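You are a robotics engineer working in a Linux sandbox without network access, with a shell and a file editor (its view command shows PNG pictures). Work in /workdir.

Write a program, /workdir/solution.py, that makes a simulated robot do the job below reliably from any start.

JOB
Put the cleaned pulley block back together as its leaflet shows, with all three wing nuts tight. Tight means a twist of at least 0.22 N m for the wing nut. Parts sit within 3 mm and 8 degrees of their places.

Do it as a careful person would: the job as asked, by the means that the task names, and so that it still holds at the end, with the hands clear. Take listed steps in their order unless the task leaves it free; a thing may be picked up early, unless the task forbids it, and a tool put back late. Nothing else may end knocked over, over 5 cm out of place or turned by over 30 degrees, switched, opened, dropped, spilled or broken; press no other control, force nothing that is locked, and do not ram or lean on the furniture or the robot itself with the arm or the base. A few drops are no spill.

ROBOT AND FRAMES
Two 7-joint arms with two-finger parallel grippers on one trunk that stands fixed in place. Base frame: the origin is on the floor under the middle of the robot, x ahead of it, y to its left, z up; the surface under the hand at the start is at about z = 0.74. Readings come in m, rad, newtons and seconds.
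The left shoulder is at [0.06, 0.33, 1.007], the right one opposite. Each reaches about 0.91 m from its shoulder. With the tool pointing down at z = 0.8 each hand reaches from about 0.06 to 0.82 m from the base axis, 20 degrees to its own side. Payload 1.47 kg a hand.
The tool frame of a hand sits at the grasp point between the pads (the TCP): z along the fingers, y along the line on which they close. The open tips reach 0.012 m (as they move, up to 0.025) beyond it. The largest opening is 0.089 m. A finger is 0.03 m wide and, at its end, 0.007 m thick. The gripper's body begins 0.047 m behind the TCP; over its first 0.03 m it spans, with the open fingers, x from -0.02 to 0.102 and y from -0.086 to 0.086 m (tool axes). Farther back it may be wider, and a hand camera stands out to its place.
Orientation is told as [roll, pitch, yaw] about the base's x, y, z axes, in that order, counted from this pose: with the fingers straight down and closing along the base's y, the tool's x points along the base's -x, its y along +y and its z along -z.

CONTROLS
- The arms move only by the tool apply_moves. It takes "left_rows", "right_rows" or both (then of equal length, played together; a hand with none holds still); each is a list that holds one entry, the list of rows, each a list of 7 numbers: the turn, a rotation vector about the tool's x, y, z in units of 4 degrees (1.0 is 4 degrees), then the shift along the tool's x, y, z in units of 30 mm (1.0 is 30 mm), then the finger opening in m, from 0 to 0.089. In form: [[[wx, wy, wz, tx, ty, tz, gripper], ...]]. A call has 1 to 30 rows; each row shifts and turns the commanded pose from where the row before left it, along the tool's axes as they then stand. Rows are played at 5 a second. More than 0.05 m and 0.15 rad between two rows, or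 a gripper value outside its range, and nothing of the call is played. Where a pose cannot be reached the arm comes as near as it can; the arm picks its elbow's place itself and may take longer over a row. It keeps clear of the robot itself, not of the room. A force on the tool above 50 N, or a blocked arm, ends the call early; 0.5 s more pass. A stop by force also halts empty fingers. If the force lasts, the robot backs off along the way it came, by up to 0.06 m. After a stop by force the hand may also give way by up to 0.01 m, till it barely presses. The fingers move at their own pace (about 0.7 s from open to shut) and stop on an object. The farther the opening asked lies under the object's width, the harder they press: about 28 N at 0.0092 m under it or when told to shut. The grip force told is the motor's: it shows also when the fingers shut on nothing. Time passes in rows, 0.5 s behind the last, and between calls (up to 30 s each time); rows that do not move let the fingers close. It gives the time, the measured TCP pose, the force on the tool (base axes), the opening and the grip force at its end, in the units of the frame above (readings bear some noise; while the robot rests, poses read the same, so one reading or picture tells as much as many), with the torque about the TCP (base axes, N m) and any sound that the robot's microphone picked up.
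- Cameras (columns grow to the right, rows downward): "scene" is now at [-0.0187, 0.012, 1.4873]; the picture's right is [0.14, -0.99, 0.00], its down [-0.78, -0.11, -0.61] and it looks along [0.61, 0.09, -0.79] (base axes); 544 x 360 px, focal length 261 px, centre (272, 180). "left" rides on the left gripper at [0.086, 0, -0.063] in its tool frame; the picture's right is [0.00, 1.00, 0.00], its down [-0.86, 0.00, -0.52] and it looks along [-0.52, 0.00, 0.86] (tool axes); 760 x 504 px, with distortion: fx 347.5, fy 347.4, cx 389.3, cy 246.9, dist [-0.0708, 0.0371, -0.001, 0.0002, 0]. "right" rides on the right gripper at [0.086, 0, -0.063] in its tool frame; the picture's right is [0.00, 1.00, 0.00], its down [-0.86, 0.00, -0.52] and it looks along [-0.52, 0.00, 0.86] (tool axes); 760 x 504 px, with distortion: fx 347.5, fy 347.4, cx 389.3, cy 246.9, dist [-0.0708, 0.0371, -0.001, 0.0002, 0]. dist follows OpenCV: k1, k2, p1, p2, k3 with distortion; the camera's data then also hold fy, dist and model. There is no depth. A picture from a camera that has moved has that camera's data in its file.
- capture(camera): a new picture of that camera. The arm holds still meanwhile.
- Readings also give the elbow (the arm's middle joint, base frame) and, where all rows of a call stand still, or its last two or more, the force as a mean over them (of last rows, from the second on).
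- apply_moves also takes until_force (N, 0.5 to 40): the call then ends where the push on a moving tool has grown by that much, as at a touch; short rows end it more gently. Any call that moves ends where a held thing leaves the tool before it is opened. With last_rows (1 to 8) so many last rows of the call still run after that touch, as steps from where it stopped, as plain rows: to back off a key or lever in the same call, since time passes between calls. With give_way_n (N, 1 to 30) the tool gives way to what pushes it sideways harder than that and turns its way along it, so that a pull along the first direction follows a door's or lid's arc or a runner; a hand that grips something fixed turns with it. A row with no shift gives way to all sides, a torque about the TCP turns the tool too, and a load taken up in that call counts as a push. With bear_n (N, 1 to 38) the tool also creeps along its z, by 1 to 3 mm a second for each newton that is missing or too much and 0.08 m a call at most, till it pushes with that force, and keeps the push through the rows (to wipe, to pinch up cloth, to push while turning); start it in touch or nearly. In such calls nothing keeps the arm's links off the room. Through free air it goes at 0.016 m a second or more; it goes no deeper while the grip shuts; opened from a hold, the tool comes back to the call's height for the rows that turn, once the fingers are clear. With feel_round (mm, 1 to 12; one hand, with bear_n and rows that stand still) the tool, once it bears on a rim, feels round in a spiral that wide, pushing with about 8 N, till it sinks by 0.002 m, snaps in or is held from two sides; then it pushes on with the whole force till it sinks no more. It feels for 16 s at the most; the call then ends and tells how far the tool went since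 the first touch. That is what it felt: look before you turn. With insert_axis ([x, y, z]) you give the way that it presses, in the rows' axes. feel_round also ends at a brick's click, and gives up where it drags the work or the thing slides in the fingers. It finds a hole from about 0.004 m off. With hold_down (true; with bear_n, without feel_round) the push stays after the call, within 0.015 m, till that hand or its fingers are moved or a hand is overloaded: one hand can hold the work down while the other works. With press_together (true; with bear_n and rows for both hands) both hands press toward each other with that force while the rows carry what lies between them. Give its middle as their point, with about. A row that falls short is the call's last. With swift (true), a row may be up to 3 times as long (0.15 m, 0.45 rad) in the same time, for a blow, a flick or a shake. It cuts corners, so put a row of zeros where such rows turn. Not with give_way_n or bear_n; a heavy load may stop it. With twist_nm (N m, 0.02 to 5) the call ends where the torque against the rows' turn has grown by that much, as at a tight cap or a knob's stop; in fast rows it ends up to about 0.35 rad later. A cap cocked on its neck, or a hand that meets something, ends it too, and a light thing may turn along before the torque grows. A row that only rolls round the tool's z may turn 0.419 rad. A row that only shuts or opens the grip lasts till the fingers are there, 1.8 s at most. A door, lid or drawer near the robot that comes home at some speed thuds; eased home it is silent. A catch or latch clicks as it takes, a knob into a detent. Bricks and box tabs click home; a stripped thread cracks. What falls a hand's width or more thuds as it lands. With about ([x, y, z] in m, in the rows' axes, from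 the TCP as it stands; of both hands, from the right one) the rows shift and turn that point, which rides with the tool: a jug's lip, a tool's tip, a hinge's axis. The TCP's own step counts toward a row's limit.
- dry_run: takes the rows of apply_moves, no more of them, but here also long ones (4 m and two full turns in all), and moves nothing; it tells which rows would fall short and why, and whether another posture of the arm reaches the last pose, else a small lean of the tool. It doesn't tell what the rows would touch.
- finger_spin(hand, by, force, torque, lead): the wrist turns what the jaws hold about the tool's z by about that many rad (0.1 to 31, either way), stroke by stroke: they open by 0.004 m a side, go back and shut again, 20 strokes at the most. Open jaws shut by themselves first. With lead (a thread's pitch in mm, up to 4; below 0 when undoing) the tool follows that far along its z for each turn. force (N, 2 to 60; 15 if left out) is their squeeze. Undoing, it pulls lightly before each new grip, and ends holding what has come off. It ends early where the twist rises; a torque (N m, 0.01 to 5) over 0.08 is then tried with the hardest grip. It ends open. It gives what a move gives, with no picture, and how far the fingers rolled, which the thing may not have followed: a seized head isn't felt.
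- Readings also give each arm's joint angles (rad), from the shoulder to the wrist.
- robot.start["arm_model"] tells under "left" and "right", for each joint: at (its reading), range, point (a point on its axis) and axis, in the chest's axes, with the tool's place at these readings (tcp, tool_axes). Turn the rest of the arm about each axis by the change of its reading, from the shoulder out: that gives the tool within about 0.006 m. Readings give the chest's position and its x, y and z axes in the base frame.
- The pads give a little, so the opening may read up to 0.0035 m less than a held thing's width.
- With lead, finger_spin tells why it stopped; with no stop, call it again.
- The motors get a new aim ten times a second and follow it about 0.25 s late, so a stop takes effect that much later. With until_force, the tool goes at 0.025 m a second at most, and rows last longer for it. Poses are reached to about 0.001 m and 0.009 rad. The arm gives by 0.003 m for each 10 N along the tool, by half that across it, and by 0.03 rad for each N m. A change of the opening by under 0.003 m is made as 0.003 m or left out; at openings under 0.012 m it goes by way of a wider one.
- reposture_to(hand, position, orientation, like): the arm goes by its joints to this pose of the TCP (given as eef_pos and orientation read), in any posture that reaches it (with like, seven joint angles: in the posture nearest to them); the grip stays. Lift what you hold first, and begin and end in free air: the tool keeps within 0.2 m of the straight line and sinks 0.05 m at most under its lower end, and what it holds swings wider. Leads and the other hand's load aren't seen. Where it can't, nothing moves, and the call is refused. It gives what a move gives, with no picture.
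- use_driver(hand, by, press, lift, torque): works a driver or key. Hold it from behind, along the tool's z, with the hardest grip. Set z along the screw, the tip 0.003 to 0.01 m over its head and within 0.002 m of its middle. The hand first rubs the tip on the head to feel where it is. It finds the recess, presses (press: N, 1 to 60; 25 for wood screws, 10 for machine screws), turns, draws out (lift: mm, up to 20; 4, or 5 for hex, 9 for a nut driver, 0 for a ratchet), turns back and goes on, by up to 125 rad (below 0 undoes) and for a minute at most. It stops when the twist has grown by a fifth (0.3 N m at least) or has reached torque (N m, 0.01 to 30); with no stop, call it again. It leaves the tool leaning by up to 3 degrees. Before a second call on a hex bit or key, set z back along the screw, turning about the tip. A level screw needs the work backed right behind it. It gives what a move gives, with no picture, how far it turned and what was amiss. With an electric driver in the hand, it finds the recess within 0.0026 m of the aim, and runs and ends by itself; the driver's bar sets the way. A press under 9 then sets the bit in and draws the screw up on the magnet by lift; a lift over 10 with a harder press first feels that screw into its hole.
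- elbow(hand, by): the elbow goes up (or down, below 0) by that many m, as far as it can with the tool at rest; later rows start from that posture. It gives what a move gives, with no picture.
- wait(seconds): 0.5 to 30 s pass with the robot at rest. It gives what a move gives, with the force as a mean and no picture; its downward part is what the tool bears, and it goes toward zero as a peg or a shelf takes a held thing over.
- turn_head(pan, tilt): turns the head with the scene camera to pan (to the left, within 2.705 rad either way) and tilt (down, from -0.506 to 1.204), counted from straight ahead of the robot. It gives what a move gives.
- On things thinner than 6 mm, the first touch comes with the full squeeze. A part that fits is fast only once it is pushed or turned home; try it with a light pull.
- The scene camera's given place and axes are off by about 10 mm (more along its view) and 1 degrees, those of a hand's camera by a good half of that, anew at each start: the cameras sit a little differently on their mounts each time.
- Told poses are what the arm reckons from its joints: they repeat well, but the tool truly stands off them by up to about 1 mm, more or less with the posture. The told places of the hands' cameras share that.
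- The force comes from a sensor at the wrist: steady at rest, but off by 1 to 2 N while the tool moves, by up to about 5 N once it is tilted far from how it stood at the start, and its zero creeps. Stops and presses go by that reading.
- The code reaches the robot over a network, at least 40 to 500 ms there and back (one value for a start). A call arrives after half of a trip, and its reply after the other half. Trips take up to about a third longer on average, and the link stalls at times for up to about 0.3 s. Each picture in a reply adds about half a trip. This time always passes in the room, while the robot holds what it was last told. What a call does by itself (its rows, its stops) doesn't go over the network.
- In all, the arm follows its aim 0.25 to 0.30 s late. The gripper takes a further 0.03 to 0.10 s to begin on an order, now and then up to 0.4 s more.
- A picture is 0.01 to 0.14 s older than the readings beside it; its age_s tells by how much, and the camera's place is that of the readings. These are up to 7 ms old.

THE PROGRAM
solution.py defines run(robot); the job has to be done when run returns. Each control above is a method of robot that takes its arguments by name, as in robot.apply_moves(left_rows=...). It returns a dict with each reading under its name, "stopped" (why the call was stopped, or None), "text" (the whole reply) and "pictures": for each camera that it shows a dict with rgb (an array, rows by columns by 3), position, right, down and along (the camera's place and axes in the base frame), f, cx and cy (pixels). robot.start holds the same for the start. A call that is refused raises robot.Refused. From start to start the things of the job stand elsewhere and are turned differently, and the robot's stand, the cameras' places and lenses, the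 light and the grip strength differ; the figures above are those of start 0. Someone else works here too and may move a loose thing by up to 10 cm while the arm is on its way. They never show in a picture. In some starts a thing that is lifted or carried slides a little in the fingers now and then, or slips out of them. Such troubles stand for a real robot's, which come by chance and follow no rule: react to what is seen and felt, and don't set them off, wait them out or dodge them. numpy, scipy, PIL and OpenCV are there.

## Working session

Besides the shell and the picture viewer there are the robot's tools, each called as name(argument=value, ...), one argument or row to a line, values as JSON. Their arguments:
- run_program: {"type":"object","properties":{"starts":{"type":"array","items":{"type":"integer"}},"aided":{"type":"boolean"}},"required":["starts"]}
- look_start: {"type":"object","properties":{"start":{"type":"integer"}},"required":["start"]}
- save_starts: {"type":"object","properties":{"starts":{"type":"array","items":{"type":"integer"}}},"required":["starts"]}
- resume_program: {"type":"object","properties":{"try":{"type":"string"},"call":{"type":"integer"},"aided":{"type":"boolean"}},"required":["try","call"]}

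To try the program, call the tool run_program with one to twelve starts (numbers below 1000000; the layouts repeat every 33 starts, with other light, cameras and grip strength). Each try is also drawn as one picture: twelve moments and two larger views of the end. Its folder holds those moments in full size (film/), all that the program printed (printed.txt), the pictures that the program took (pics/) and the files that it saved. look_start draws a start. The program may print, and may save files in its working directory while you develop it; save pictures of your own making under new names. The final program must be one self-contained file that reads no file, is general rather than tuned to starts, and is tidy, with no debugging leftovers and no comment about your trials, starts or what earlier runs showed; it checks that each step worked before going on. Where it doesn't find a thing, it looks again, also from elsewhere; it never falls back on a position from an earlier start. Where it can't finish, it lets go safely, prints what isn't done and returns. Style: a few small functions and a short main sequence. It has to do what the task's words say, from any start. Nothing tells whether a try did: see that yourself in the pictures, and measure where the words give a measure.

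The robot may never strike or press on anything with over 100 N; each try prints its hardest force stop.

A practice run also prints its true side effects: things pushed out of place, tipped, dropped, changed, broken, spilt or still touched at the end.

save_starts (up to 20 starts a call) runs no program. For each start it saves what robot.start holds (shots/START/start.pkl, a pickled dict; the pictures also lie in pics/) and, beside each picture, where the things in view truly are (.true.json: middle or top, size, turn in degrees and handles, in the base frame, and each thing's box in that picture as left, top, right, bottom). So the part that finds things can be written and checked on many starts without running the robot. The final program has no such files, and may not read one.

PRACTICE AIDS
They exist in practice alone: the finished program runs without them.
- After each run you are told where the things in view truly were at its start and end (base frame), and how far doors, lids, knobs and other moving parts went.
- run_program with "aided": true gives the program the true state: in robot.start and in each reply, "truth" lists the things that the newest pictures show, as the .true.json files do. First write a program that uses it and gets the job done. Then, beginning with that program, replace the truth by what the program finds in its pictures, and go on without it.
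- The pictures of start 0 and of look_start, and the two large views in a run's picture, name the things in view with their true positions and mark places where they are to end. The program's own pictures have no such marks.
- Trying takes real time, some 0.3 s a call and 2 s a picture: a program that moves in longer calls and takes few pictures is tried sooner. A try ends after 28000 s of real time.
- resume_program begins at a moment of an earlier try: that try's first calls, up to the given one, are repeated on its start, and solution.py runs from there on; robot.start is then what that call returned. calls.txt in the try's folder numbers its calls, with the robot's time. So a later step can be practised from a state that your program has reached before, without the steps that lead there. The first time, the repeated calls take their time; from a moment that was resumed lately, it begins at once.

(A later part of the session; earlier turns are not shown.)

```bash
cd /workdir && ls -la . src && cat solution.py && cat lib.py
```

```text
.:
total 184
drwxr-xr-x 10 agent agent  4096 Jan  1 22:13 .
drwxr-xr-x 22 root  root   4096 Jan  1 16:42 ..
drwxr-xr-x  2 agent agent  4096 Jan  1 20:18 __pycache__
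-rw-r--r--  1 agent agent  2660 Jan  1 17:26 cal0.py
-rw-r--r--  1 agent agent  1274 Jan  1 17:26 cam.py
-rw-r--r--  1 agent agent  2000 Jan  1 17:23 dev.py
-rw-r--r--  1 agent agent  4318 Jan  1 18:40 exp1.py
-rwxr-xr-x  1 agent agent    64 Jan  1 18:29 lg
-rw-r--r--  1 agent agent  4715 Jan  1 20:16 lib.py
-rw-r--r--  1 agent agent   176 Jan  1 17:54 m0.npy
-rw-r--r--  1 agent agent   827 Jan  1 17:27 meas.py
-rw-r--r--  1 agent agent   871 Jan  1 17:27 meas2.py
-rw-r--r--  1 agent agent   695 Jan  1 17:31 ov.py
drwxr-xr-x  2 agent agent  4096 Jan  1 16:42 pics
-rw-r--r--  1 agent agent   390 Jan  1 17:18 rect.py
drwxr-xr-x 41 agent agent  4096 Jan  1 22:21 runs
-rw-r--r--  1 agent agent   395 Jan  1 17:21 sheet.py
drwxr-xr-x 35 agent agent  4096 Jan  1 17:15 shots
-rw-r--r--  1 agent agent   535 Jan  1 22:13 solution.py
drwxr-xr-x  2 agent agent  4096 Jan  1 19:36 src
drwxr-xr-x  2 agent agent  4096 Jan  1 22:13 src_015
drwxr-xr-x  3 agent agent  4096 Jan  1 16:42 start0
-rw-r--r--  1 agent agent   709 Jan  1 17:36 t1.py
-rw-r--r--  1 agent agent   532 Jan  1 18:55 t10.py
-rw-r--r--  1 agent agent   512 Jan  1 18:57 t11.py
-rw-r--r--  1 agent agent  1248 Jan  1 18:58 t12.py
-rw-r--r--  1 agent agent   138 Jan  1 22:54 t13.py
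-rw-r--r--  1 agent agent   975 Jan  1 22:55 t14.py
-rw-r--r--  1 agent agent  1382 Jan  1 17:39 t2.py
-rw-r--r--  1 agent agent  1702 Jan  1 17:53 t3.py
-rw-r--r--  1 agent agent   821 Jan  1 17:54 t4.py
-rw-r--r--  1 agent agent   561 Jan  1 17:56 t5.py
-rw-r--r--  1 agent agent   775 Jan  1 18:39 t6.py
-rw-r--r--  1 agent agent   877 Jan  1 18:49 t7.py
-rw-r--r--  1 agent agent   799 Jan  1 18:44 t8.py
-rw-r--r--  1 agent agent   611 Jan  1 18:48 t9.py
-rw-r--r--  1 agent agent   724 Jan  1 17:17 tab.py
-rw-r--r--  1 agent agent   624 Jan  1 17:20 tab2.py
-rw-r--r--  1 agent agent 15960 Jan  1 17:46 tdet.out
-rw-r--r--  1 agent agent  2318 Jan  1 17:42 tdet.py
drwxr-xr-x  2 agent agent  4096 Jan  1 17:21 v

src:
total 72
drwxr-xr-x  2 agent agent  4096 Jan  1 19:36 .
drwxr-xr-x 10 agent agent  4096 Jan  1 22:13 ..
-rw-r--r--  1 agent agent  5793 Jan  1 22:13 a_parts.py
-rw-r--r--  1 agent agent  9632 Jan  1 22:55 b_vision.py
-rw-r--r--  1 agent agent  8951 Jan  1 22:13 c_arm.py
-rw-r--r--  1 agent agent  6501 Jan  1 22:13 d_bench.py
-rw-r--r--  1 agent agent 22582 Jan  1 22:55 e_job.py
import sys; sys.path.insert(0,'/workdir')
from lib import *
def run(robot):
    spy=Spy(robot);job=load_state(spy,'015_start4',293)
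    W={}
    for step in LEAFLET[-3:]:
        job.fit(*step);arm=job.nearest_arm()
        wings=arm.measured()[3];job.release(arm);job.see_block(arm);save_state(job,spy,'nut')
        W[step[1]]=job.screw_down(arm,step[1],wings-job.bench.block[3],THREAD_LENGTH-0.001);save_state(job,spy,'tight')
    for pin,w in W.items(): job.screw_down(job.nearest_arm(),pin,w,0)
    for a in job.arms: job.park(a)
"""dev loader"""
import glob,pickle,json,time,sys,os
_log=[print]
def LOG(*a): _log[0](*a)
for _f in sorted(glob.glob('/workdir/src/*.py')): exec(compile(open(_f).read(),_f,'exec'))
np.set_printoptions(precision=2,suppress=True,linewidth=200)
NM={'red pinned cheek plate':CHEEK,'grooved sheave':SHEAVE,'brass bush':BUSH,'tall black spacer':SPACER,'short silver collar':COLLAR,'yellow hook':HOOK,'grey middle plate':MIDDLE,'red cover plate':COVER,'wide washer':WASHER,'wing nut':NUT}
def truth_things(s):
    T={}
    for c in('scene','left','right'):
        for t in json.load(open(f'/workdir/shots/{s}/pics/000_{c}.true.json'))['things']: T[(t['name'],*t['centre'])]=t
    out=[]
    for t in T.values():
        k=NM[t['name']];yaw=np.radians(t['yaw']);p=np.r_[t['centre'][:2],k.lies_at,yaw]
        if k is HOOK: p[:3]+=heading(yaw)*0.0335;p[3]=yaw+np.pi
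        if k is MIDDLE: p[:3]-=heading(yaw)*0.0315
        if k is WASHER: p[3]=yaw+np.pi/2
        out.append(Thing(k,p,1))
    return out
class Spy:
    def __init__(s,robot):
        s.robot=robot;s.start=robot.start;s.Refused=robot.Refused;s.n=0;s.f=open('log.txt','w');s.pics=open('pics.pkl','wb');s.np=0;s.last=robot.start;_log[0]=s.say
    def say(s,*a): print(f'[{s.n}]',*a,file=s.f,flush=True)
    def __getattr__(s,name):
        fn=getattr(s.robot,name)
        def call(**kw):
            s.n+=1;r=fn(**kw)
            if name=='capture':
                p=dict(r['pictures'][kw['camera']]);p['png']=cv2.imencode('.png',p.pop('rgb')[...,::-1])[1];p.update(hand=kw['camera'],n=s.n,read={k:v for k,v in s.last.items() if k not in('pictures','truth')},truth=r.get('truth'))
                pickle.dump(p,s.pics);s.pics.flush();s.say('   pic',s.np);s.np+=1
            elif name!='dry_run':
                s.last=r;h='left' if 'left_rows' in kw or kw.get('hand')=='left' else 'right'
                rows=kw.get(h+'_rows');o={k:v for k,v in kw.items() if 'rows' not in k}
                s.say('   ',name[:5],h[0],len(rows[0]) if rows else '',o or '',r[h+'_eef_pos'],np.degrees(r[h+'_orientation']).round(1).tolist(),'F',r[h+'_force'],'M',r[h+'_moment'],'w',r[h+'_grip_width'],r[h+'_grip_force'],'q',np.round(r[h+'_joint angles'],2).tolist(),'t',r['time_s'],(r["stopped"] or "")[:75],*[f'{k}={v}' for k,v in r.items() if 'sound' in k or 'microph' in k or 'heard' in k])
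            return r
        return call
def pics(run):
    out=[];f=open((glob.glob(f'/workdir/runs/{run}/pics.pkl')+glob.glob(f'/workdir/runs/{run}*/pics.pkl'))[0],'rb')
    while True:
        try: p=pickle.load(f)
        except EOFError: return out
        out.append(p)
def rgb(p):
    if 'rgb' not in p: p['rgb']=cv2.imdecode(p['png'],1)[...,::-1].copy()
    return p['rgb']
def sheet(ims,cols,out='/workdir/v/a.png',scale=1):
    ims=[cv2.resize(i,None,fx=scale,fy=scale,interpolation=cv2.INTER_AREA) for i in ims]
    while len(ims)%cols: ims.append(np.zeros_like(ims[0]))
    cv2.imwrite(out,np.vstack([np.hstack(ims[i:i+cols]) for i in range(0,len(ims),cols)])[...,::-1])
def overlay(im,v,kind,pose,size=300,h=30):
    pts,_=kind.rim(turn_z(-pose[3])@(v.eye-pose[:3]));uv=v.project(placed(pts,pose));c=np.round(uv.mean(0)).astype(int)
    h=int(max(h,np.abs(uv-c).max()+8));sc=size/2/h
    im=cv2.warpAffine(im,np.array([[sc,0,-(c[0]-h)*sc],[0,sc,-(c[1]-h)*sc]]),(size,size),flags=cv2.INTER_CUBIC)
    for q in (uv-c+h)*sc: cv2.circle(im,tuple(np.round(q).astype(int)),1,(0,255,0),-1)
    return im
def mm(p): return np.round(np.r_[p[:3]*1e3,np.degrees(p[3:])],2)
class Fake:
    def __init__(s,start): s.start=start
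def mkview(p,mount=np.zeros(6),slack=8*MM):
    rgb(p);a=Arm(Fake(p['read']),p['hand']);a.mount=mount;return a.view(p,slack)

class _P(pickle.Pickler):
    def persistent_id(s,o):
        if isinstance(o,Kind): return ('kind',[k for k,v in globals().items() if v is o and k.isupper()][0])
        if isinstance(o,Spy): return ('robot',)
def save_state(job,spy,tag=''):
    import zlib,io
    os.makedirs('st',exist_ok=True);f=io.BytesIO();tg=job.bench.tall_gaps;job.bench.tall_gaps=None;_P(f).dump(job);job.bench.tall_gaps=tg
    open(f'st/{spy.n}.pkl','wb').write(zlib.compress(f.getvalue()));spy.say('STATE',tag,'t',spy.last['time_s'])
def load_state(spy,run,n):
    import zlib,io
    class U(pickle.Unpickler):
        def persistent_load(s,p): return globals()[p[1]] if p[0]=='kind' else spy
    job=U(io.BytesIO(zlib.decompress(open((glob.glob(f'/workdir/runs/{run}/st/{n}.pkl')+glob.glob(f'/workdir/runs/{run}*/st/{n}.pkl'))[0],'rb').read()))).load()
    B=job.bench;tall=cv2.morphologyEx((~B.bare).astype(np.uint8),cv2.MORPH_OPEN,disc(0.04))>0
    B.tall_gaps=distance_transform_edt(~(tall&(XS>0.4)))*CELL
    if spy: spy.n=n
    return job
```

```bash
cd /workdir && cat src/a_parts.py src/b_vision.py
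```

```text
"""Puts the pulley block together as its leaflet shows and tightens the three wing nuts.

Lengths are in metres, except the sizes in the parts list, which are in millimetres.
A pose of a part is (x, y, height of its underside, yaw).
"""
from copy import copy
from dataclasses import dataclass
from itertools import combinations, product

import cv2
import numpy as np
from numpy.lib.stride_tricks import sliding_window_view
from scipy.ndimage import distance_transform_edt, map_coordinates
from scipy.optimize import least_squares
from scipy.spatial.transform import Rotation

MM = 0.001
TABLE = 0.74
PIN_PITCH = 55 * MM
PIN_HEIGHT = 60 * MM


class Trouble(Exception):
    """A step has not worked."""


def heading(yaw):
    return np.array([np.cos(yaw), np.sin(yaw), 0.0])


def turn_z(yaw):
    return np.column_stack([heading(yaw), heading(yaw + np.pi / 2), [0, 0, 1]])


def wrap(angle, period=2 * np.pi):
    return (angle + period / 2) % period - period / 2


def placed(points, pose):
    return points @ turn_z(pose[3]).T + pose[:3]


def raised(pose, by):
    return pose + by * np.eye(len(pose))[2]


def apart(a, b):
    return np.hypot(a[0] - b[0], a[1] - b[1])


# ---------------------------------------------------------------- the parts

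def outline(discs):
    """Evenly spaced points on the convex hull of discs (x, y, radius), and their normals."""
    discs = np.array(discs, float) * MM
    angles = np.linspace(0, 2 * np.pi, 721)
    normals = np.column_stack([np.cos(angles), np.sin(angles)])
    outer = discs[np.argmax(normals @ discs[:, :2].T + discs[:, 2], axis=1)]
    points = outer[:, :2] + normals * outer[:, 2:]
    run = np.r_[0, np.cumsum(np.linalg.norm(np.diff(points, axis=0), axis=1))]
    at = np.linspace(0, run[-1], int(np.clip(run[-1] / (1.5 * MM), 28, 110)), endpoint=False)
    return [np.column_stack([np.interp(at, run, c) for c in a.T]) for a in (points, normals)]


class Kind:
    """A kind of part: how it looks from above and where the fingers take it.

    solids: (discs, lowest height that shows its colour, top); holes: (x, radius, top).
    symmetry: the turn after which it looks the same, 0 if it is round.
    lies_at: height of its underside over the table; tips: of the fingertips over its underside.
    """

    def __init__(self, name, colour, solids, holes=(), symmetry=0.0, width=0, tips=1.5, grip_at=0,
                 lies_at=0):
        self.name, self.colour, self.symmetry = name, colour, symmetry
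        self.width, self.tips, self.grip_at = width * MM, tips * MM, grip_at * MM
        self.lies_at = TABLE + lies_at * MM
        self.outlines = [outline(discs) for discs, _, _ in solids]
        self.top, self.sure = solids[0][2] * MM, 0.6 if symmetry else 0.8
        self.radius = max(np.linalg.norm(xy, axis=1).max() for xy, _ in self.outlines)
        self.area = sum(cv2.contourArea(xy.astype(np.float32)) for xy, _ in self.outlines)
        edges = []
        for (xy, normals), (_, low, top) in zip(self.outlines, solids):
            outside = [(xy @ n.T - (p * n).sum(1)).max(1) > 0.2 * MM
                       for p, n in self.outlines if p is not xy]
            edge = np.c_[xy, normals, np.tile([low * MM, top * MM], (len(xy), 1))]
            edges.append(edge[np.all(outside + [np.ones(len(xy))], axis=0)])
        for x, radius, top in holes:
            xy, normals = outline([(x, 0, radius)])
            edges.append(np.c_[xy, -normals, np.full(xy.shape, top * MM)])
        self.edges = np.vstack(edges)

    def rim(self, eye):
        """The points of the outline that show from eye (in the part's axes), and their normals."""
        xy, normals, heights = np.hsplit(self.edges, 3)
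        facing = ((eye[:2] - xy) * normals).sum(1) > 0
        return np.c_[xy, np.where(facing, *heights.T)], np.pad(normals, ((0, 0), (0, 1)))


RHOMBUS = [(-55, 0, 13.75), (0, 0, 29.75), (55, 0, 13.75)]
HOOK_BOW = [(11, 0, 5.3), (20.6, 0, 5.4), (42.3, -15.7, 7.3), (51, -17.7, 7.7), (61.5, -15.7, 7.8),
            (68.1, -9.3, 8), (70.5, 0, 8), (68.6, 9, 7), (63.1, 16.5, 5.8), (54.8, 19.7, 4.8),
            (46.5, 19.7, 4.2), (41, 19.8, 2.5)]

CHEEK = Kind("cheek plate", "red", [(RHOMBUS, 0.5, 5)], symmetry=np.pi, width=12, tips=22)
PINS = Kind("pins", "grey", [([(x, 0, 3.1)], 60, 60) for x in (0, -55, 55)], symmetry=np.pi)
COLLAR = Kind("collar", "grey", [([(0, 0, 9.7)], 12, 12)], [(0, 4.6, 12)], width=20)
SPACER = Kind("spacer", "black", [([(0, 0, 7.9)], 0, 18)], width=16)
BUSH = Kind("bush", "yellow", [([(0, 0, 9.4)], 0, 18)], width=19)
SHEAVE = Kind("sheave", "grey", [([(0, 0, 27.6)], 2, 17)], [(0, 10, 17)], width=56)
HOOK = Kind("hook", "yellow", [([(0, 0, 12)], 0, 16)] + [
    (pair, 8, 8) for pair in zip(HOOK_BOW, HOOK_BOW[1:])], [(0, 4.5, 16)], symmetry=2 * np.pi,
    width=24)
MIDDLE = Kind("middle plate", "grey", [([(0, 0, 29.9), (82, 0, 10.8)], 4, 4)],
              [(0, 6.4, 4), (55, 4.5, 4), (82, 5.4, 4)], symmetry=2 * np.pi, width=60, tips=-2.5,
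              grip_at=9, lies_at=14)
COVER = Kind("cover plate", "red", [(RHOMBUS, 0.5, 5)], [(-55, 4.5, 5), (0, 6.4, 5), (55, 4.5, 5)],
             symmetry=np.pi, width=60, tips=-2.5, lies_at=14)
WASHER = Kind("washer", "grey", [([(0, 0, 10.9)], 2, 2)], [(0, 4.6, 2)], width=22, tips=-3,
              lies_at=15)
NUT = Kind("wing nut", "grey", [([(0, 0, 6.3)], 9, 9)] + [
    ([(9 * s, 0, 1.7), (15 * s, 0, 1.7)], 16.5, 16.5) for s in (-1, 1)], [(0, 4, 9)],
    symmetry=np.pi, width=15)
KINDS = [CHEEK, COLLAR, SPACER, BUSH, SHEAVE, HOOK, MIDDLE, COVER, WASHER, NUT]


def middle_of(kind, pose):
    """The middle of what shows of a part."""
    return placed(np.r_[kind.edges[:, :2].mean(0), kind.edges[:, 4:].mean()], pose)


@dataclass(eq=False)
class Thing:
    kind: Kind
    pose: np.ndarray
    score: float = 0.0


# ---------------------------------------------------------------- seeing

def colour_layers(rgb):
    """How red, yellow, grey and black each pixel is: 0 on bare wood, about 1 or more on a part."""
    image = cv2.GaussianBlur(rgb.astype(np.float32), (0, 0), 0.7) + 1
    small = cv2.resize(image, None, fx=1 / 8, fy=1 / 8, interpolation=cv2.INTER_AREA)
    hue, light = np.log(small[..., [0, 2]] / small[..., [1]]), small.mean(2)
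    warm = (np.abs(hue - [0.14, -0.27]) < [0.16, 0.2]).all(2) & (light > 0.6 * np.median(light))
    warm |= warm.sum() < 50
    wood = np.linalg.norm(hue - np.median(hue[warm], axis=0), axis=2) < 0.08
    wood = (wood & (light > 0.55 * np.median(light[warm])))[..., None].astype(np.float32)
    local = cv2.GaussianBlur(small * wood, (0, 0), 5) + 1e-3 * np.median(small[warm], axis=0)
    local /= cv2.GaussianBlur(wood, (0, 0), 5)[..., None] + 1e-3
    r, g, b = np.moveaxis(image / cv2.resize(local, image.shape[1::-1]), 2, 0)
    return {"red": (r - g) / 0.35, "yellow": (g - b) / 0.3, "grey": (b - r) / 0.22,
            "black": (0.7 - r) / 0.35}


class View:
    """A hand camera's picture; mount corrects the camera's told place and axes."""

    def __init__(self, picture, mount):
        self.layers = colour_layers(picture["rgb"])
        axes = np.column_stack([picture[k] for k in ("right", "down", "along")])
        self.told_axes = Rotation.from_matrix(axes).as_matrix()
        self.told_eye = np.array(picture["position"])
        self.focal = np.array([picture["f"], picture.get("fy", picture["f"])])
        self.middle = np.array([picture["cx"], picture["cy"]])
        self.distortion = picture.get("dist", np.zeros(5))
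        self.layers["clear"] = np.pad(np.ones(np.array(picture["rgb"].shape[:2]) - 6, np.float32), 3)
        self.remount(mount)

    def remount(self, mount):
        self.eye = self.told_eye + self.told_axes @ mount[:3]
        self.axes = self.told_axes @ Rotation.from_rotvec(mount[3:]).as_matrix()

    def project(self, points):
        local = (points - self.eye) @ self.axes
        x, y = (np.clip(local[..., i] / np.maximum(local[..., 2], MM), -2, 2) for i in (0, 1))
        k1, k2, p1, p2, k3 = self.distortion
        r = x * x + y * y
        bulge = 1 + r * (k1 + r * (k2 + r * k3))
        return np.stack([x * bulge + 2 * p1 * x * y + p2 * (r + 2 * x * x),
                         y * bulge + 2 * p2 * x * y + p1 * (r + 2 * y * y)],
                        -1) * self.focal + self.middle

    def slide(self, points, z):
        """Where the lines of sight through points meet the height z."""
        return self.eye + (points - self.eye) * (z - self.eye[2]) / (points[..., 2:] - self.eye[2])

    def hide(self, points):
        """Marks what lies behind a convex body as not seen."""
        hull = cv2.convexHull(self.project(points).astype(np.int32))
        cv2.fillConvexPoly(self.layers["clear"], hull, 0)

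    def without(self, things):
        """The same view with these things masked."""
        view = copy(self)
        view.layers = {**self.layers, "clear": self.layers["clear"].copy()}
        for thing in things:
            for xy, normals in thing.kind.outlines:
                ring = np.pad(xy + 2 * MM * normals, ((0, 0), (0, 1)))
                view.hide(placed(np.vstack([ring, ring + [0, 0, thing.kind.top]]), thing.pose))
        return view

    def sample(self, points, *names):
        """The named layers where a grid of points shows."""
        pixels = self.project(points).astype(np.float32)
        return [cv2.remap(self.layers[name], pixels, None, cv2.INTER_LINEAR) for name in names]


def level_grid(xs, ys, z):
    return np.stack(np.meshgrid(xs, ys, z), -1)[:, :, 0]


def match(view, kind, pose, reach, turn=np.pi, least_seen=1.0):
    """The pose within reach and turn at which the picture's edges run most like the part's."""
    cell = np.clip(kind.radius / 40, 0.6 * MM, 2 * MM) if kind is not PINS else 0.5 * MM
    steps, half, top = int(reach / cell), int((kind.radius + 0.03) / cell), pose[2] + kind.top
    span = np.arange(-half - steps, half + steps + 1) * cell
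    layer, clear = view.sample(level_grid(pose[0] + span, pose[1] + span, top), kind.colour, "clear")
    slope = np.stack(np.gradient(cv2.GaussianBlur(layer, (0, 0), 0.8))[::-1])
    clear = (cv2.erode(clear, np.ones((3, 3))) > 0.99).astype(np.float32)
    slope *= clear / np.hypot(np.hypot(*slope), 0.07)
    windows = sliding_window_view(np.array([*slope, clear]), (2 * steps + 1,) * 2, axis=(1, 2))
    step = 1.5 * cell / kind.radius
    count = int(min(turn, kind.symmetry / 2) / step + 0.5)
    fits = []
    for yaw in pose[3] + step * np.arange(-count, count + 1):
        points, normals = kind.rim(turn_z(-yaw) @ (view.eye - pose[:3]))
        points = view.slide(placed(points, np.r_[pose[:3], yaw]), top)[:, :2] - pose[:2]
        column, row = (np.round(points / cell).astype(int) + half).clip(0, 2 * half).T
        inward = (-turn_z(yaw) @ normals.T)[:2].astype(np.float32) / len(points)
        samples = windows[:, row, column]
        scores = np.tensordot(inward, samples[:2]) / np.maximum(samples[2].mean(0), least_seen)
        _, score, _, at = cv2.minMaxLoc(scores)
        fits.append(Thing(kind, np.r_[pose[:2] + (np.array(at) - steps) * cell, pose[2], yaw], score))
    return max(fits, key=lambda thing: thing.score)


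def find_edges(view, kind, pose, reach):
    """Looks within reach pixels for the part's outline.

    Returns the share of its visible length that was found, and a function that gives the
    distances in pixels between these edges and the outline at any pose.
    """
    points, normals = kind.rim(turn_z(-pose[3]) @ (view.eye - pose[:3]))
    pixels = view.project(placed(points, pose))
    along = view.project(placed(points + np.cross([0, 0, 1e-4], normals), pose)) - pixels
    out = along[:, ::-1] * [-1, 1] / np.linalg.norm(along, axis=1, keepdims=True)
    steps = np.arange(-reach - 1, reach + 1.01, 0.125)
    lines = (pixels[:, None] + steps[:, None] * out[:, None]).T[::-1]
    profile = map_coordinates(view.layers[kind.colour], lines, order=1, mode="nearest").T
    visible = map_coordinates(view.layers["clear"], lines, order=0).min(0) > 0
    fall = profile[:, :-16] - profile[:, 16:]
    at = fall.argmax(1)
    found = visible & (fall.max(1) > 0.12) & (at > 0) & (at < fall.shape[1] - 1)
    edges = pixels + steps[at + 8, None] * out

    def misses(other):
        return ((view.project(placed(points[found], other)) - edges[found]) * out[found]).sum(1)

    return found.sum() / max(visible.sum(), 0.3 * len(points)), misses


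def refine(view, kind, pose, free=2, reaches=(5, 2.5)):
    """Fits the outline to the edges in a view, by its yaw and its first free coordinates.

    The score is the share of the outline that agrees.
    """
    ways = np.diag([1, 1, 1, 1 / kind.radius])[[*range(free)] + [3] * bool(kind.symmetry)] * MM
    for reach in reaches:
        share, misses = find_edges(view, kind, pose, reach)
        if share < 0.15:
            return Thing(kind, pose, 0.0)
        fit = least_squares(lambda x: misses(pose + x @ ways), np.zeros(len(ways)), loss="cauchy",
                            f_scale=reach / 5)
        pose = pose + fit.x @ ways
    return Thing(kind, pose, share * np.mean(np.abs(fit.fun) < 1))


def solve_mount(views, poses):
    """The camera's mounting error and the cheek plate's pose that fit all these views of it.

    poses holds where each view, as mounted so far, shows the plate.
    """
    found = [find_edges(view, CHEEK, pose, 2.5)[1] for view, pose in zip(views, poses)]

    def plate(x):
        return np.insert(poses[0][[0, 1, 3]] + x[6:9] * MM, 2, TABLE)

    def misses(x):
        for view in views:
            view.remount(x[:6] * MM)
        return np.concatenate([f(plate(x)) for f in found]) + x[9]

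    fit = least_squares(misses, least_squares(misses, np.zeros(10)).x, loss="cauchy", f_scale=0.4)
    if np.median(np.abs(fit.fun)) > 0.6:
        raise Trouble("the views of the cheek plate disagree")
    return fit.x[:6] * MM, plate(fit.x)


def patch(view, colour, point, radius):
    span = np.linspace(-radius, radius, 9)
    return view.sample(level_grid(point[0] + span, point[1] + span, point[2]), colour)[0]


def plausible(view, thing):
    """Tells apart the things that have much the same outline."""
    top = thing.pose[:3] + [0, 0, thing.kind.top]
    if thing.kind in (CHEEK, COVER):
        pinned = match(view, PINS, np.r_[view.slide(top, TABLE + CHEEK.top)[:2], TABLE, thing.pose[3]],
                       6 * MM, 0.1).score > 0.5
        return pinned == (thing.kind is CHEEK)
    if thing.kind in (COLLAR, WASHER):
        return (patch(view, "black", top, 2 * MM).max() > 0.9) == (thing.kind is COLLAR)
    return thing.kind is not SPACER or patch(view, "grey", top, 5 * MM).mean() > 0.15


def locate(view, kind, near, reach=0.015):
    """The part that a close view shows near a pose, on its rack or on the table, or None."""
    fits = []
    for z in {kind.lies_at, TABLE}:
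        guess = view.slide(raised(near, kind.top)[:3], z + kind.top)
        rough = match(view, kind, np.r_[guess[:2], z, near[3]], reach)
        fine = refine(view, kind, rough.pose)
        LOG("locate", kind.name, z, round(rough.score, 2), round(fine.score, 2), mm(fine.pose), plausible(view, fine))
        if rough.score > kind.sure and (fine.score > 0.55 or kind.symmetry) and plausible(view, fine):
            fits.append(Thing(kind, fine.pose, rough.score + fine.score + 0.05 * (z == kind.lies_at)))
    return max(fits, key=lambda thing: thing.score, default=None)
```

```bash
cd /workdir && cat src/c_arm.py src/d_bench.py
```

```text
# ---------------------------------------------------------------- the arms

DOWNWARD = np.diag([-1.0, 1.0, -1.0])
CAMERA = np.array([0.086, 0.0, -0.063])
CAMERA_AXES = np.array([[0, 1, 0], [-0.8557, 0, -0.5174], [-0.5174, 0, 0.8557]])
WIDE_OPEN = 0.088
FINGER_HALF_WIDTH = 0.011
TRAVEL_HEIGHT = 0.86
GIVE_PER_NEWTON = 0.45 * MM


def tool_axes(pose):
    return Rotation.from_euler("yz", [pose[4], pose[3]]).as_matrix() @ DOWNWARD


def on_tool(points, pose):
    return points @ tool_axes(pose).T + pose[:3]


def tip_depth(opening):
    """How far the fingertips reach beyond the TCP; they swing on an arc."""
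    return np.sqrt(0.0595 ** 2 - (opening / 2 - 0.0078) ** 2) - 0.034


def eased(start, goal, step=0.045):
    """Poses along a straight way, one a row, that start and end slowly."""
    change = goal - start
    size = max(np.linalg.norm(change[:3]) / step, np.abs(change[3:]).sum() / 0.135)
    shares = np.r_[0.3, 0.7, np.ones(max(int(size), 1) - 1), 0.7, 0.3]
    return start + np.outer(np.cumsum(shares) / shares.sum(), change)


class Arm:
    """An arm with its gripper and camera.

    Its pose is (x, y, z, yaw, lean) of the TCP; a lean turns the tool about the line on which the
    jaws close and lifts the camera. Yaw is not wrapped, as the wrist can't turn all the way round.
    """

    def __init__(self, robot, side):
        self.robot, self.side = robot, side
        self.sign = 1 if side == "left" else -1
        self.shoulder = np.array(robot.start["chest position"]) + [0.06, 0.33 * self.sign, 0]
        self.mount, self.bias, self.opening = np.zeros(6), np.zeros(3), WIDE_OPEN
        self.hold = None
        self.read(robot.start)
        self.adopt_reading()

    def read(self, reply):
        self.axes = Rotation.from_euler("xyz", reply[f"{self.side}_orientation"]).as_matrix()
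        self.axes = self.axes @ DOWNWARD
        self.place = reply[f"{self.side}_eef_pos"] + self.bias
        self.width = reply[f"{self.side}_grip_width"]
        self.squeeze = reply[f"{self.side}_grip_force"]
        self.force = np.array(reply[f"{self.side}_force"])
        self.moment = np.array(reply[f"{self.side}_moment"])
        self.joints = np.array(reply[f"{self.side}_joint angles"])
        self.stopped = reply.get("stopped")

    def measured(self):
        _, lean, yaw = Rotation.from_matrix(self.axes @ DOWNWARD).as_euler("xyz")
        return self.within_turn(np.r_[self.place, yaw, lean])

    def adopt_reading(self):
        self.pose, self.aim_axes = self.measured(), self.axes

    def facing(self, pose):
        """The yaw at which the wrist is in the middle of its range."""
        return np.arctan2(*(pose[:2] - self.shoulder[:2])[::-1]) + self.sign * np.pi

    def within_turn(self, pose):
        return np.r_[pose[:3], self.facing(pose) + wrap(pose[3] - self.facing(pose)), pose[4]]

    def handiest(self, poses):
        """Of these poses, the one that turns the wrist least."""
        return min(map(self.within_turn, poses), key=lambda pose: abs(pose[3] - self.facing(pose)))

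    def reaches(self, pose):
        along = tool_axes(pose)[:, 2]
        flange = pose[:3] - 0.2467 * along - self.shoulder
        depth = flange @ along
        stretch = np.hypot(np.sqrt(flange @ flange - depth ** 2) - 0.076, depth)
        return 0.24 < stretch < 0.643 and abs(pose[3] - self.facing(pose)) < np.radians(164)

    def above(self, pose):
        """The pose at travel height, drawn in as far as the arm's reach demands."""
        high = raised(pose, max(TRAVEL_HEIGHT - pose[2], 0))
        inward = np.r_[heading(self.facing(pose)), 0, 0]
        drawn = (high + inward * by for by in np.arange(0, 0.06, 0.005))
        return next(filter(self.reaches, drawn), high)

    def rows(self, poses):
        rows, place, axes = [], self.pose[:3], self.aim_axes
        for pose in poses:
            turn = Rotation.from_matrix(axes.T @ tool_axes(pose)).as_rotvec() / np.radians(4)
            rows.append(np.r_[turn, axes.T @ (pose[:3] - place) / 0.03, self.opening].tolist())
            place, axes = pose[:3], tool_axes(pose)
        return rows

    def play(self, poses, **options):
        """Goes through poses, one a row, and keeps track of the pose that the arm aims at."""
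        for part in np.split(poses, range(30, len(poses), 30)):
            way = np.vstack([self.pose, part])
            self.read(self.robot.apply_moves(**{f"{self.side}_rows": [self.rows(part)]}, **options))
            self.pose = way[-1]
            if self.stopped:
                way = np.linspace(way[:-1], way[1:], 100).reshape(-1, 5)
                off = (way - self.measured()) * [1, 1, 1, 0.05, 0.05]
                self.pose = way[np.argmin(np.linalg.norm(off, axis=1))]
            self.aim_axes = tool_axes(self.pose)
            askew = Rotation.from_matrix(self.axes @ self.aim_axes.T).as_rotvec()
            off = self.place - self.pose[:3]
            if np.linalg.norm(askew) > 0.03 or np.linalg.norm(off) > 0.004:
                self.adopt_reading()
            elif not self.stopped and np.array_equal(part[-1], poses[-1]):
                self.pose = self.pose + 0.3 * np.r_[off, 0, 0]
                self.aim_axes = Rotation.from_rotvec(0.3 * askew).as_matrix() @ self.aim_axes
            if self.stopped:
                return

    def follow(self, poses):
        """Goes through poses in free air and makes sure of the last."""
        self.play(poses)
        if not self.stopped and np.linalg.norm(self.place - poses[-1][:3]) > 2 * MM:
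            self.play(np.linspace(self.pose, poses[-1], 4)[1:])
        if self.stopped or np.linalg.norm(self.place - poses[-1][:3]) > 4 * MM:
            raise Trouble(f"the {self.side} arm has not got where it was sent")

    def move(self, *goals):
        self.follow(np.vstack([eased(a, b) for a, b in zip((self.pose, *goals), goals)
                               if b is goals[-1] or not np.allclose(a, b)] + [goals[-1]]))

    def lift_elbow(self):
        """Brings the elbow back over the line from shoulder to wrist, if it has wandered off."""
        if abs(self.joints[2]) > 1.0:
            self.move(raised(self.pose, max(0.95 - self.pose[2], 0)))
            facing = self.facing(self.pose)
            like = [np.pi - self.sign * facing, self.joints[1], 0, self.joints[3], 0,
                    self.joints[5], self.sign * (self.pose[3] - facing)]
            try:
                self.read(self.robot.reposture_to(
                    hand=self.side, position=self.pose[:3].tolist(), like=like,
                    orientation=[0, self.pose[4], wrap(self.pose[3])]))
            except self.robot.Refused:
                return
            self.adopt_reading()

    def feel(self, goal, force, speed=0.015):
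        """Moves slowly toward goal; tells whether the tool has touched something on the way."""
        count = int(np.linalg.norm(goal[:3] - self.pose[:3]) / (0.2 * speed)) + 1
        self.play(np.linspace(self.pose, goal, count + 1)[1:], until_force=force)
        return bool(self.stopped)

    def feel_round(self, force):
        """Bears down and feels round for the hole that the held part has missed."""
        self.play(np.array([self.pose] * 5), bear_n=force, feel_round=3,
                  insert_axis=(-self.axes[2]).tolist())
        self.ease_off()

    def twist(self, yaw, sink=0.0, step=0.4, **options):
        """Turns the upright tool to yaw; tells whether something has stopped it."""
        goal = np.r_[raised(self.pose[:3], -sink), yaw, 0]
        self.play(np.linspace(self.pose, goal, int(abs(yaw - self.pose[3]) / step) + 2)[1:], **options)
        return bool(self.stopped)

    def ease_off(self):
        """Stops bearing down."""
        relaxed = raised(self.pose, max(self.force[2], 0) * GIVE_PER_NEWTON)
        self.play(np.linspace(self.pose, relaxed, 4)[1:])
        self.adopt_reading()

    def grip(self, opening):
        self.opening = float(np.clip(opening, 0, WIDE_OPEN))
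        self.play(np.array([self.pose] * 2))

    def holds(self):
        return self.hold is not None and abs(self.width - self.hold.kind.width) < 3.5 * MM

    def view(self, picture=None, slack=2 * MM):
        """A picture of the hand's camera, with the fingers masked."""
        picture = picture or self.robot.capture(camera=self.side)["pictures"][self.side]
        view = View(picture, self.mount)
        error = view.told_eye - view.told_axes @ CAMERA_AXES @ CAMERA - self.place
        self.bias, self.place = self.bias + 0.3 * error, self.place + 0.3 * error
        inner, tip = self.width / 2 - slack, tip_depth(self.width) + slack
        for side in (1, -1):
            finger = [(x, side * y, z) for x in (-0.014 - slack, 0.014 + slack) for y, z in (
                (inner, tip), (inner + 0.008 + 2 * slack, tip), (inner, -0.05),
                (inner + 0.045, -0.04))]
            view.hide(on_tool(np.array(finger), self.measured()))
        return view


# ---------------------------------------------------------------- the bench

CELL = 2 * MM
RACK_PITCH = 55 * MM
XS, YS = np.arange(0.14, 1.0, CELL), np.arange(-0.6, 0.8, CELL)
GRID = level_grid(XS, YS, TABLE + 0.01)
COLOURS = ("red", "yellow", "grey", "black")
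BODY = np.array([(x, side * y, z) for side in (1, -1) for x, y, z in (
    (0.02, 0.04, 0.025), (-0.02, 0.04, 0.025), (0.02, 0.075, -0.05), (-0.02, 0.075, -0.05),
    (0.07, 0.05, -0.05), (0.11, 0.03, -0.05), (0.11, 0.03, -0.09), (-0.05, 0.03, -0.1),
    (0.06, 0.06, -0.2), (-0.06, 0.06, -0.2))])


def cells(points):
    return np.round((points[..., :2] - [XS[0], YS[0]]) / CELL).astype(np.int32)


def gap_at(gaps, points):
    column, row = np.moveaxis(cells(points).clip(0, [len(XS) - 1, len(YS) - 1]), -1, 0)
    return gaps[row, column]


def disc(radius):
    return cv2.getStructuringElement(cv2.MORPH_ELLIPSE, (2 * round(radius / CELL) + 1,) * 2)


def footprint(thing, margin):
    mask = np.zeros((len(YS), len(XS)), np.uint8)
    for xy, _ in thing.kind.outlines:
        cv2.fillConvexPoly(mask, cells(placed(np.pad(xy, ((0, 0), (0, 1))), thing.pose)), 1)
    return cv2.dilate(mask, disc(margin)) > 0


def recognise(view):
    """The parts that show well in a view."""
    clear, *layers = view.sample(GRID, "clear", *COLOURS)
    steep = np.linalg.norm(GRID[..., :2] - view.eye[:2], axis=2) < 1.25 * (view.eye[2] - TABLE)
    masks, things = (np.array(layers) > 0.55) & (clear > 0.99), []
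    for colour, mask in zip(COLOURS, masks.astype(np.uint8)):
        mask = cv2.morphologyEx(mask, cv2.MORPH_CLOSE, np.ones((3, 3)))
        count, labels, stats, centres = cv2.connectedComponentsWithStats(mask)
        for i in range(1, count):
            column, row = np.round(centres[i]).astype(int)
            area = stats[i, cv2.CC_STAT_AREA] * CELL ** 2
            kinds = [k for k in KINDS if k.colour == colour and 0.4 < area / k.area < 3]
            if not kinds or not steep[row, column]:
                continue
            blob = (labels == i).astype(np.uint8)
            around = cv2.dilate(blob, disc(6 * MM)) > cv2.dilate(blob, disc(2 * MM))
            if masks[:3].any(0)[around].mean() > 0.45 or clear[around].mean() < 0.8:
                continue
            fits = [match(view, k, np.r_[view.slide(GRID[row, column], k.lies_at + k.top)[:2],
                                         k.lies_at, 0], max(0.008, 0.6 * k.radius)) for k in kinds]
            fits = [fit for fit in fits if fit.score > fit.kind.sure and plausible(view, fit)]
            things += sorted(fits, key=lambda thing: thing.score)[-1:]
    return things


class Bench:
    """What is known of the table: loose parts, emptied racks, the block, and where it is bare."""

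    def __init__(self):
        self.things, self.racks, self.stack = [], [], []
        self.block, self.peg_yaw = None, 0.0
        self.bare = np.zeros((len(YS), len(XS)), bool)
        self.tall_gaps = np.zeros(self.bare.shape)

    def place_of(self, kind, pin, level):
        """The pose that a part has on the block."""
        spot = placed(np.array([pin * PIN_PITCH, 0, level * MM]), self.block)
        return np.r_[spot, self.block[3] + np.pi * (kind is MIDDLE)]

    def stacked(self):
        return [Thing(step[0], self.place_of(*step)) for step in self.stack]

    def headroom(self):
        """The height over the table at which a part passes over the block."""
        return 0.082 if any(step[0] is NUT for step in self.stack) else 0.072

    def chart(self, view):
        """Adds the bare wood that a view shows; whatever large patch is left counts as tall."""
        clear, *colours = view.sample(GRID, "clear", *COLOURS)
        wood = (clear > 0.99) & (np.max(colours, axis=0) < 0.45)
        self.bare |= cv2.morphologyEx(wood.astype(np.uint8), cv2.MORPH_OPEN, disc(4 * MM)) > 0
        tall = cv2.morphologyEx((~self.bare).astype(np.uint8), cv2.MORPH_OPEN, disc(0.04)) > 0
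        self.tall_gaps = distance_transform_edt(~(tall & (XS > 0.4))) * CELL

    def note(self, view):
        """Takes in a view; of several sightings at one place the best and steepest counts."""
        view = view.without(self.stacked())
        self.chart(view)
        for thing in recognise(view):
            thing.score -= 0.2 * apart(thing.pose, view.eye)
            if all(thing.score > rival.score for rival in self.near(thing)):
                self.enter(thing)
        washers = [thing.pose for thing in self.things if thing.kind is WASHER]
        for a, b in combinations(washers, 2):
            if abs(apart(a, b) - RACK_PITCH) < 5 * MM:
                self.peg_yaw = np.arctan2(*(a - b)[1::-1]) + np.pi / 2

    def near(self, thing):
        return [other for other in self.things if apart(other.pose, thing.pose) < 0.015]

    def enter(self, thing):
        self.things = [other for other in self.things if other not in self.near(thing)] + [thing]

    def remove(self, thing):
        self.things = [other for other in self.things if other is not thing]
        self.bare |= footprint(thing, 8 * MM)
        if thing.pose[2] == thing.kind.lies_at > TABLE:
            self.racks.append(Thing(thing.kind, raised(thing.pose, -thing.kind.top)))

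    def clears(self, pose):
        """Whether a hand at pose keeps off the tall things, which are leaflets that lean back."""
        points = on_tool(BODY, pose)
        points[:, 0] -= 0.4 * (points[:, 2] - TABLE)
        return ((gap_at(self.tall_gaps, points) > 0.004) | (points[:, 2] > TABLE + 0.29)).all()

    def gaps(self, floor, ignored=None):
        """The distance of each cell from whatever is unknown or stands higher than floor."""
        known, free = self.things + self.racks + self.stacked(), self.bare.copy()
        for thing in known:
            free |= footprint(thing, 0.014)
        for thing in known:
            if thing is not ignored and thing.pose[2] + thing.kind.top > floor:
                free &= ~footprint(thing, 0)
        return distance_transform_edt(free) * CELL

    def free_spot(self, points, yaws, near):
        """The pose near a place at which points have the most bare table around them."""
        gaps = self.gaps(TABLE)
        spots = np.array([(x, y, TABLE, yaw) for x in np.arange(0.3, 0.58, 0.01)
                          for y in np.arange(-0.15, 0.151, 0.01) + near[1] for yaw in yaws])
        return max(spots, key=lambda spot: min(gap_at(gaps, placed(points, spot)).min(), 0.06)
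                   - 0.05 * apart(spot, near))
```

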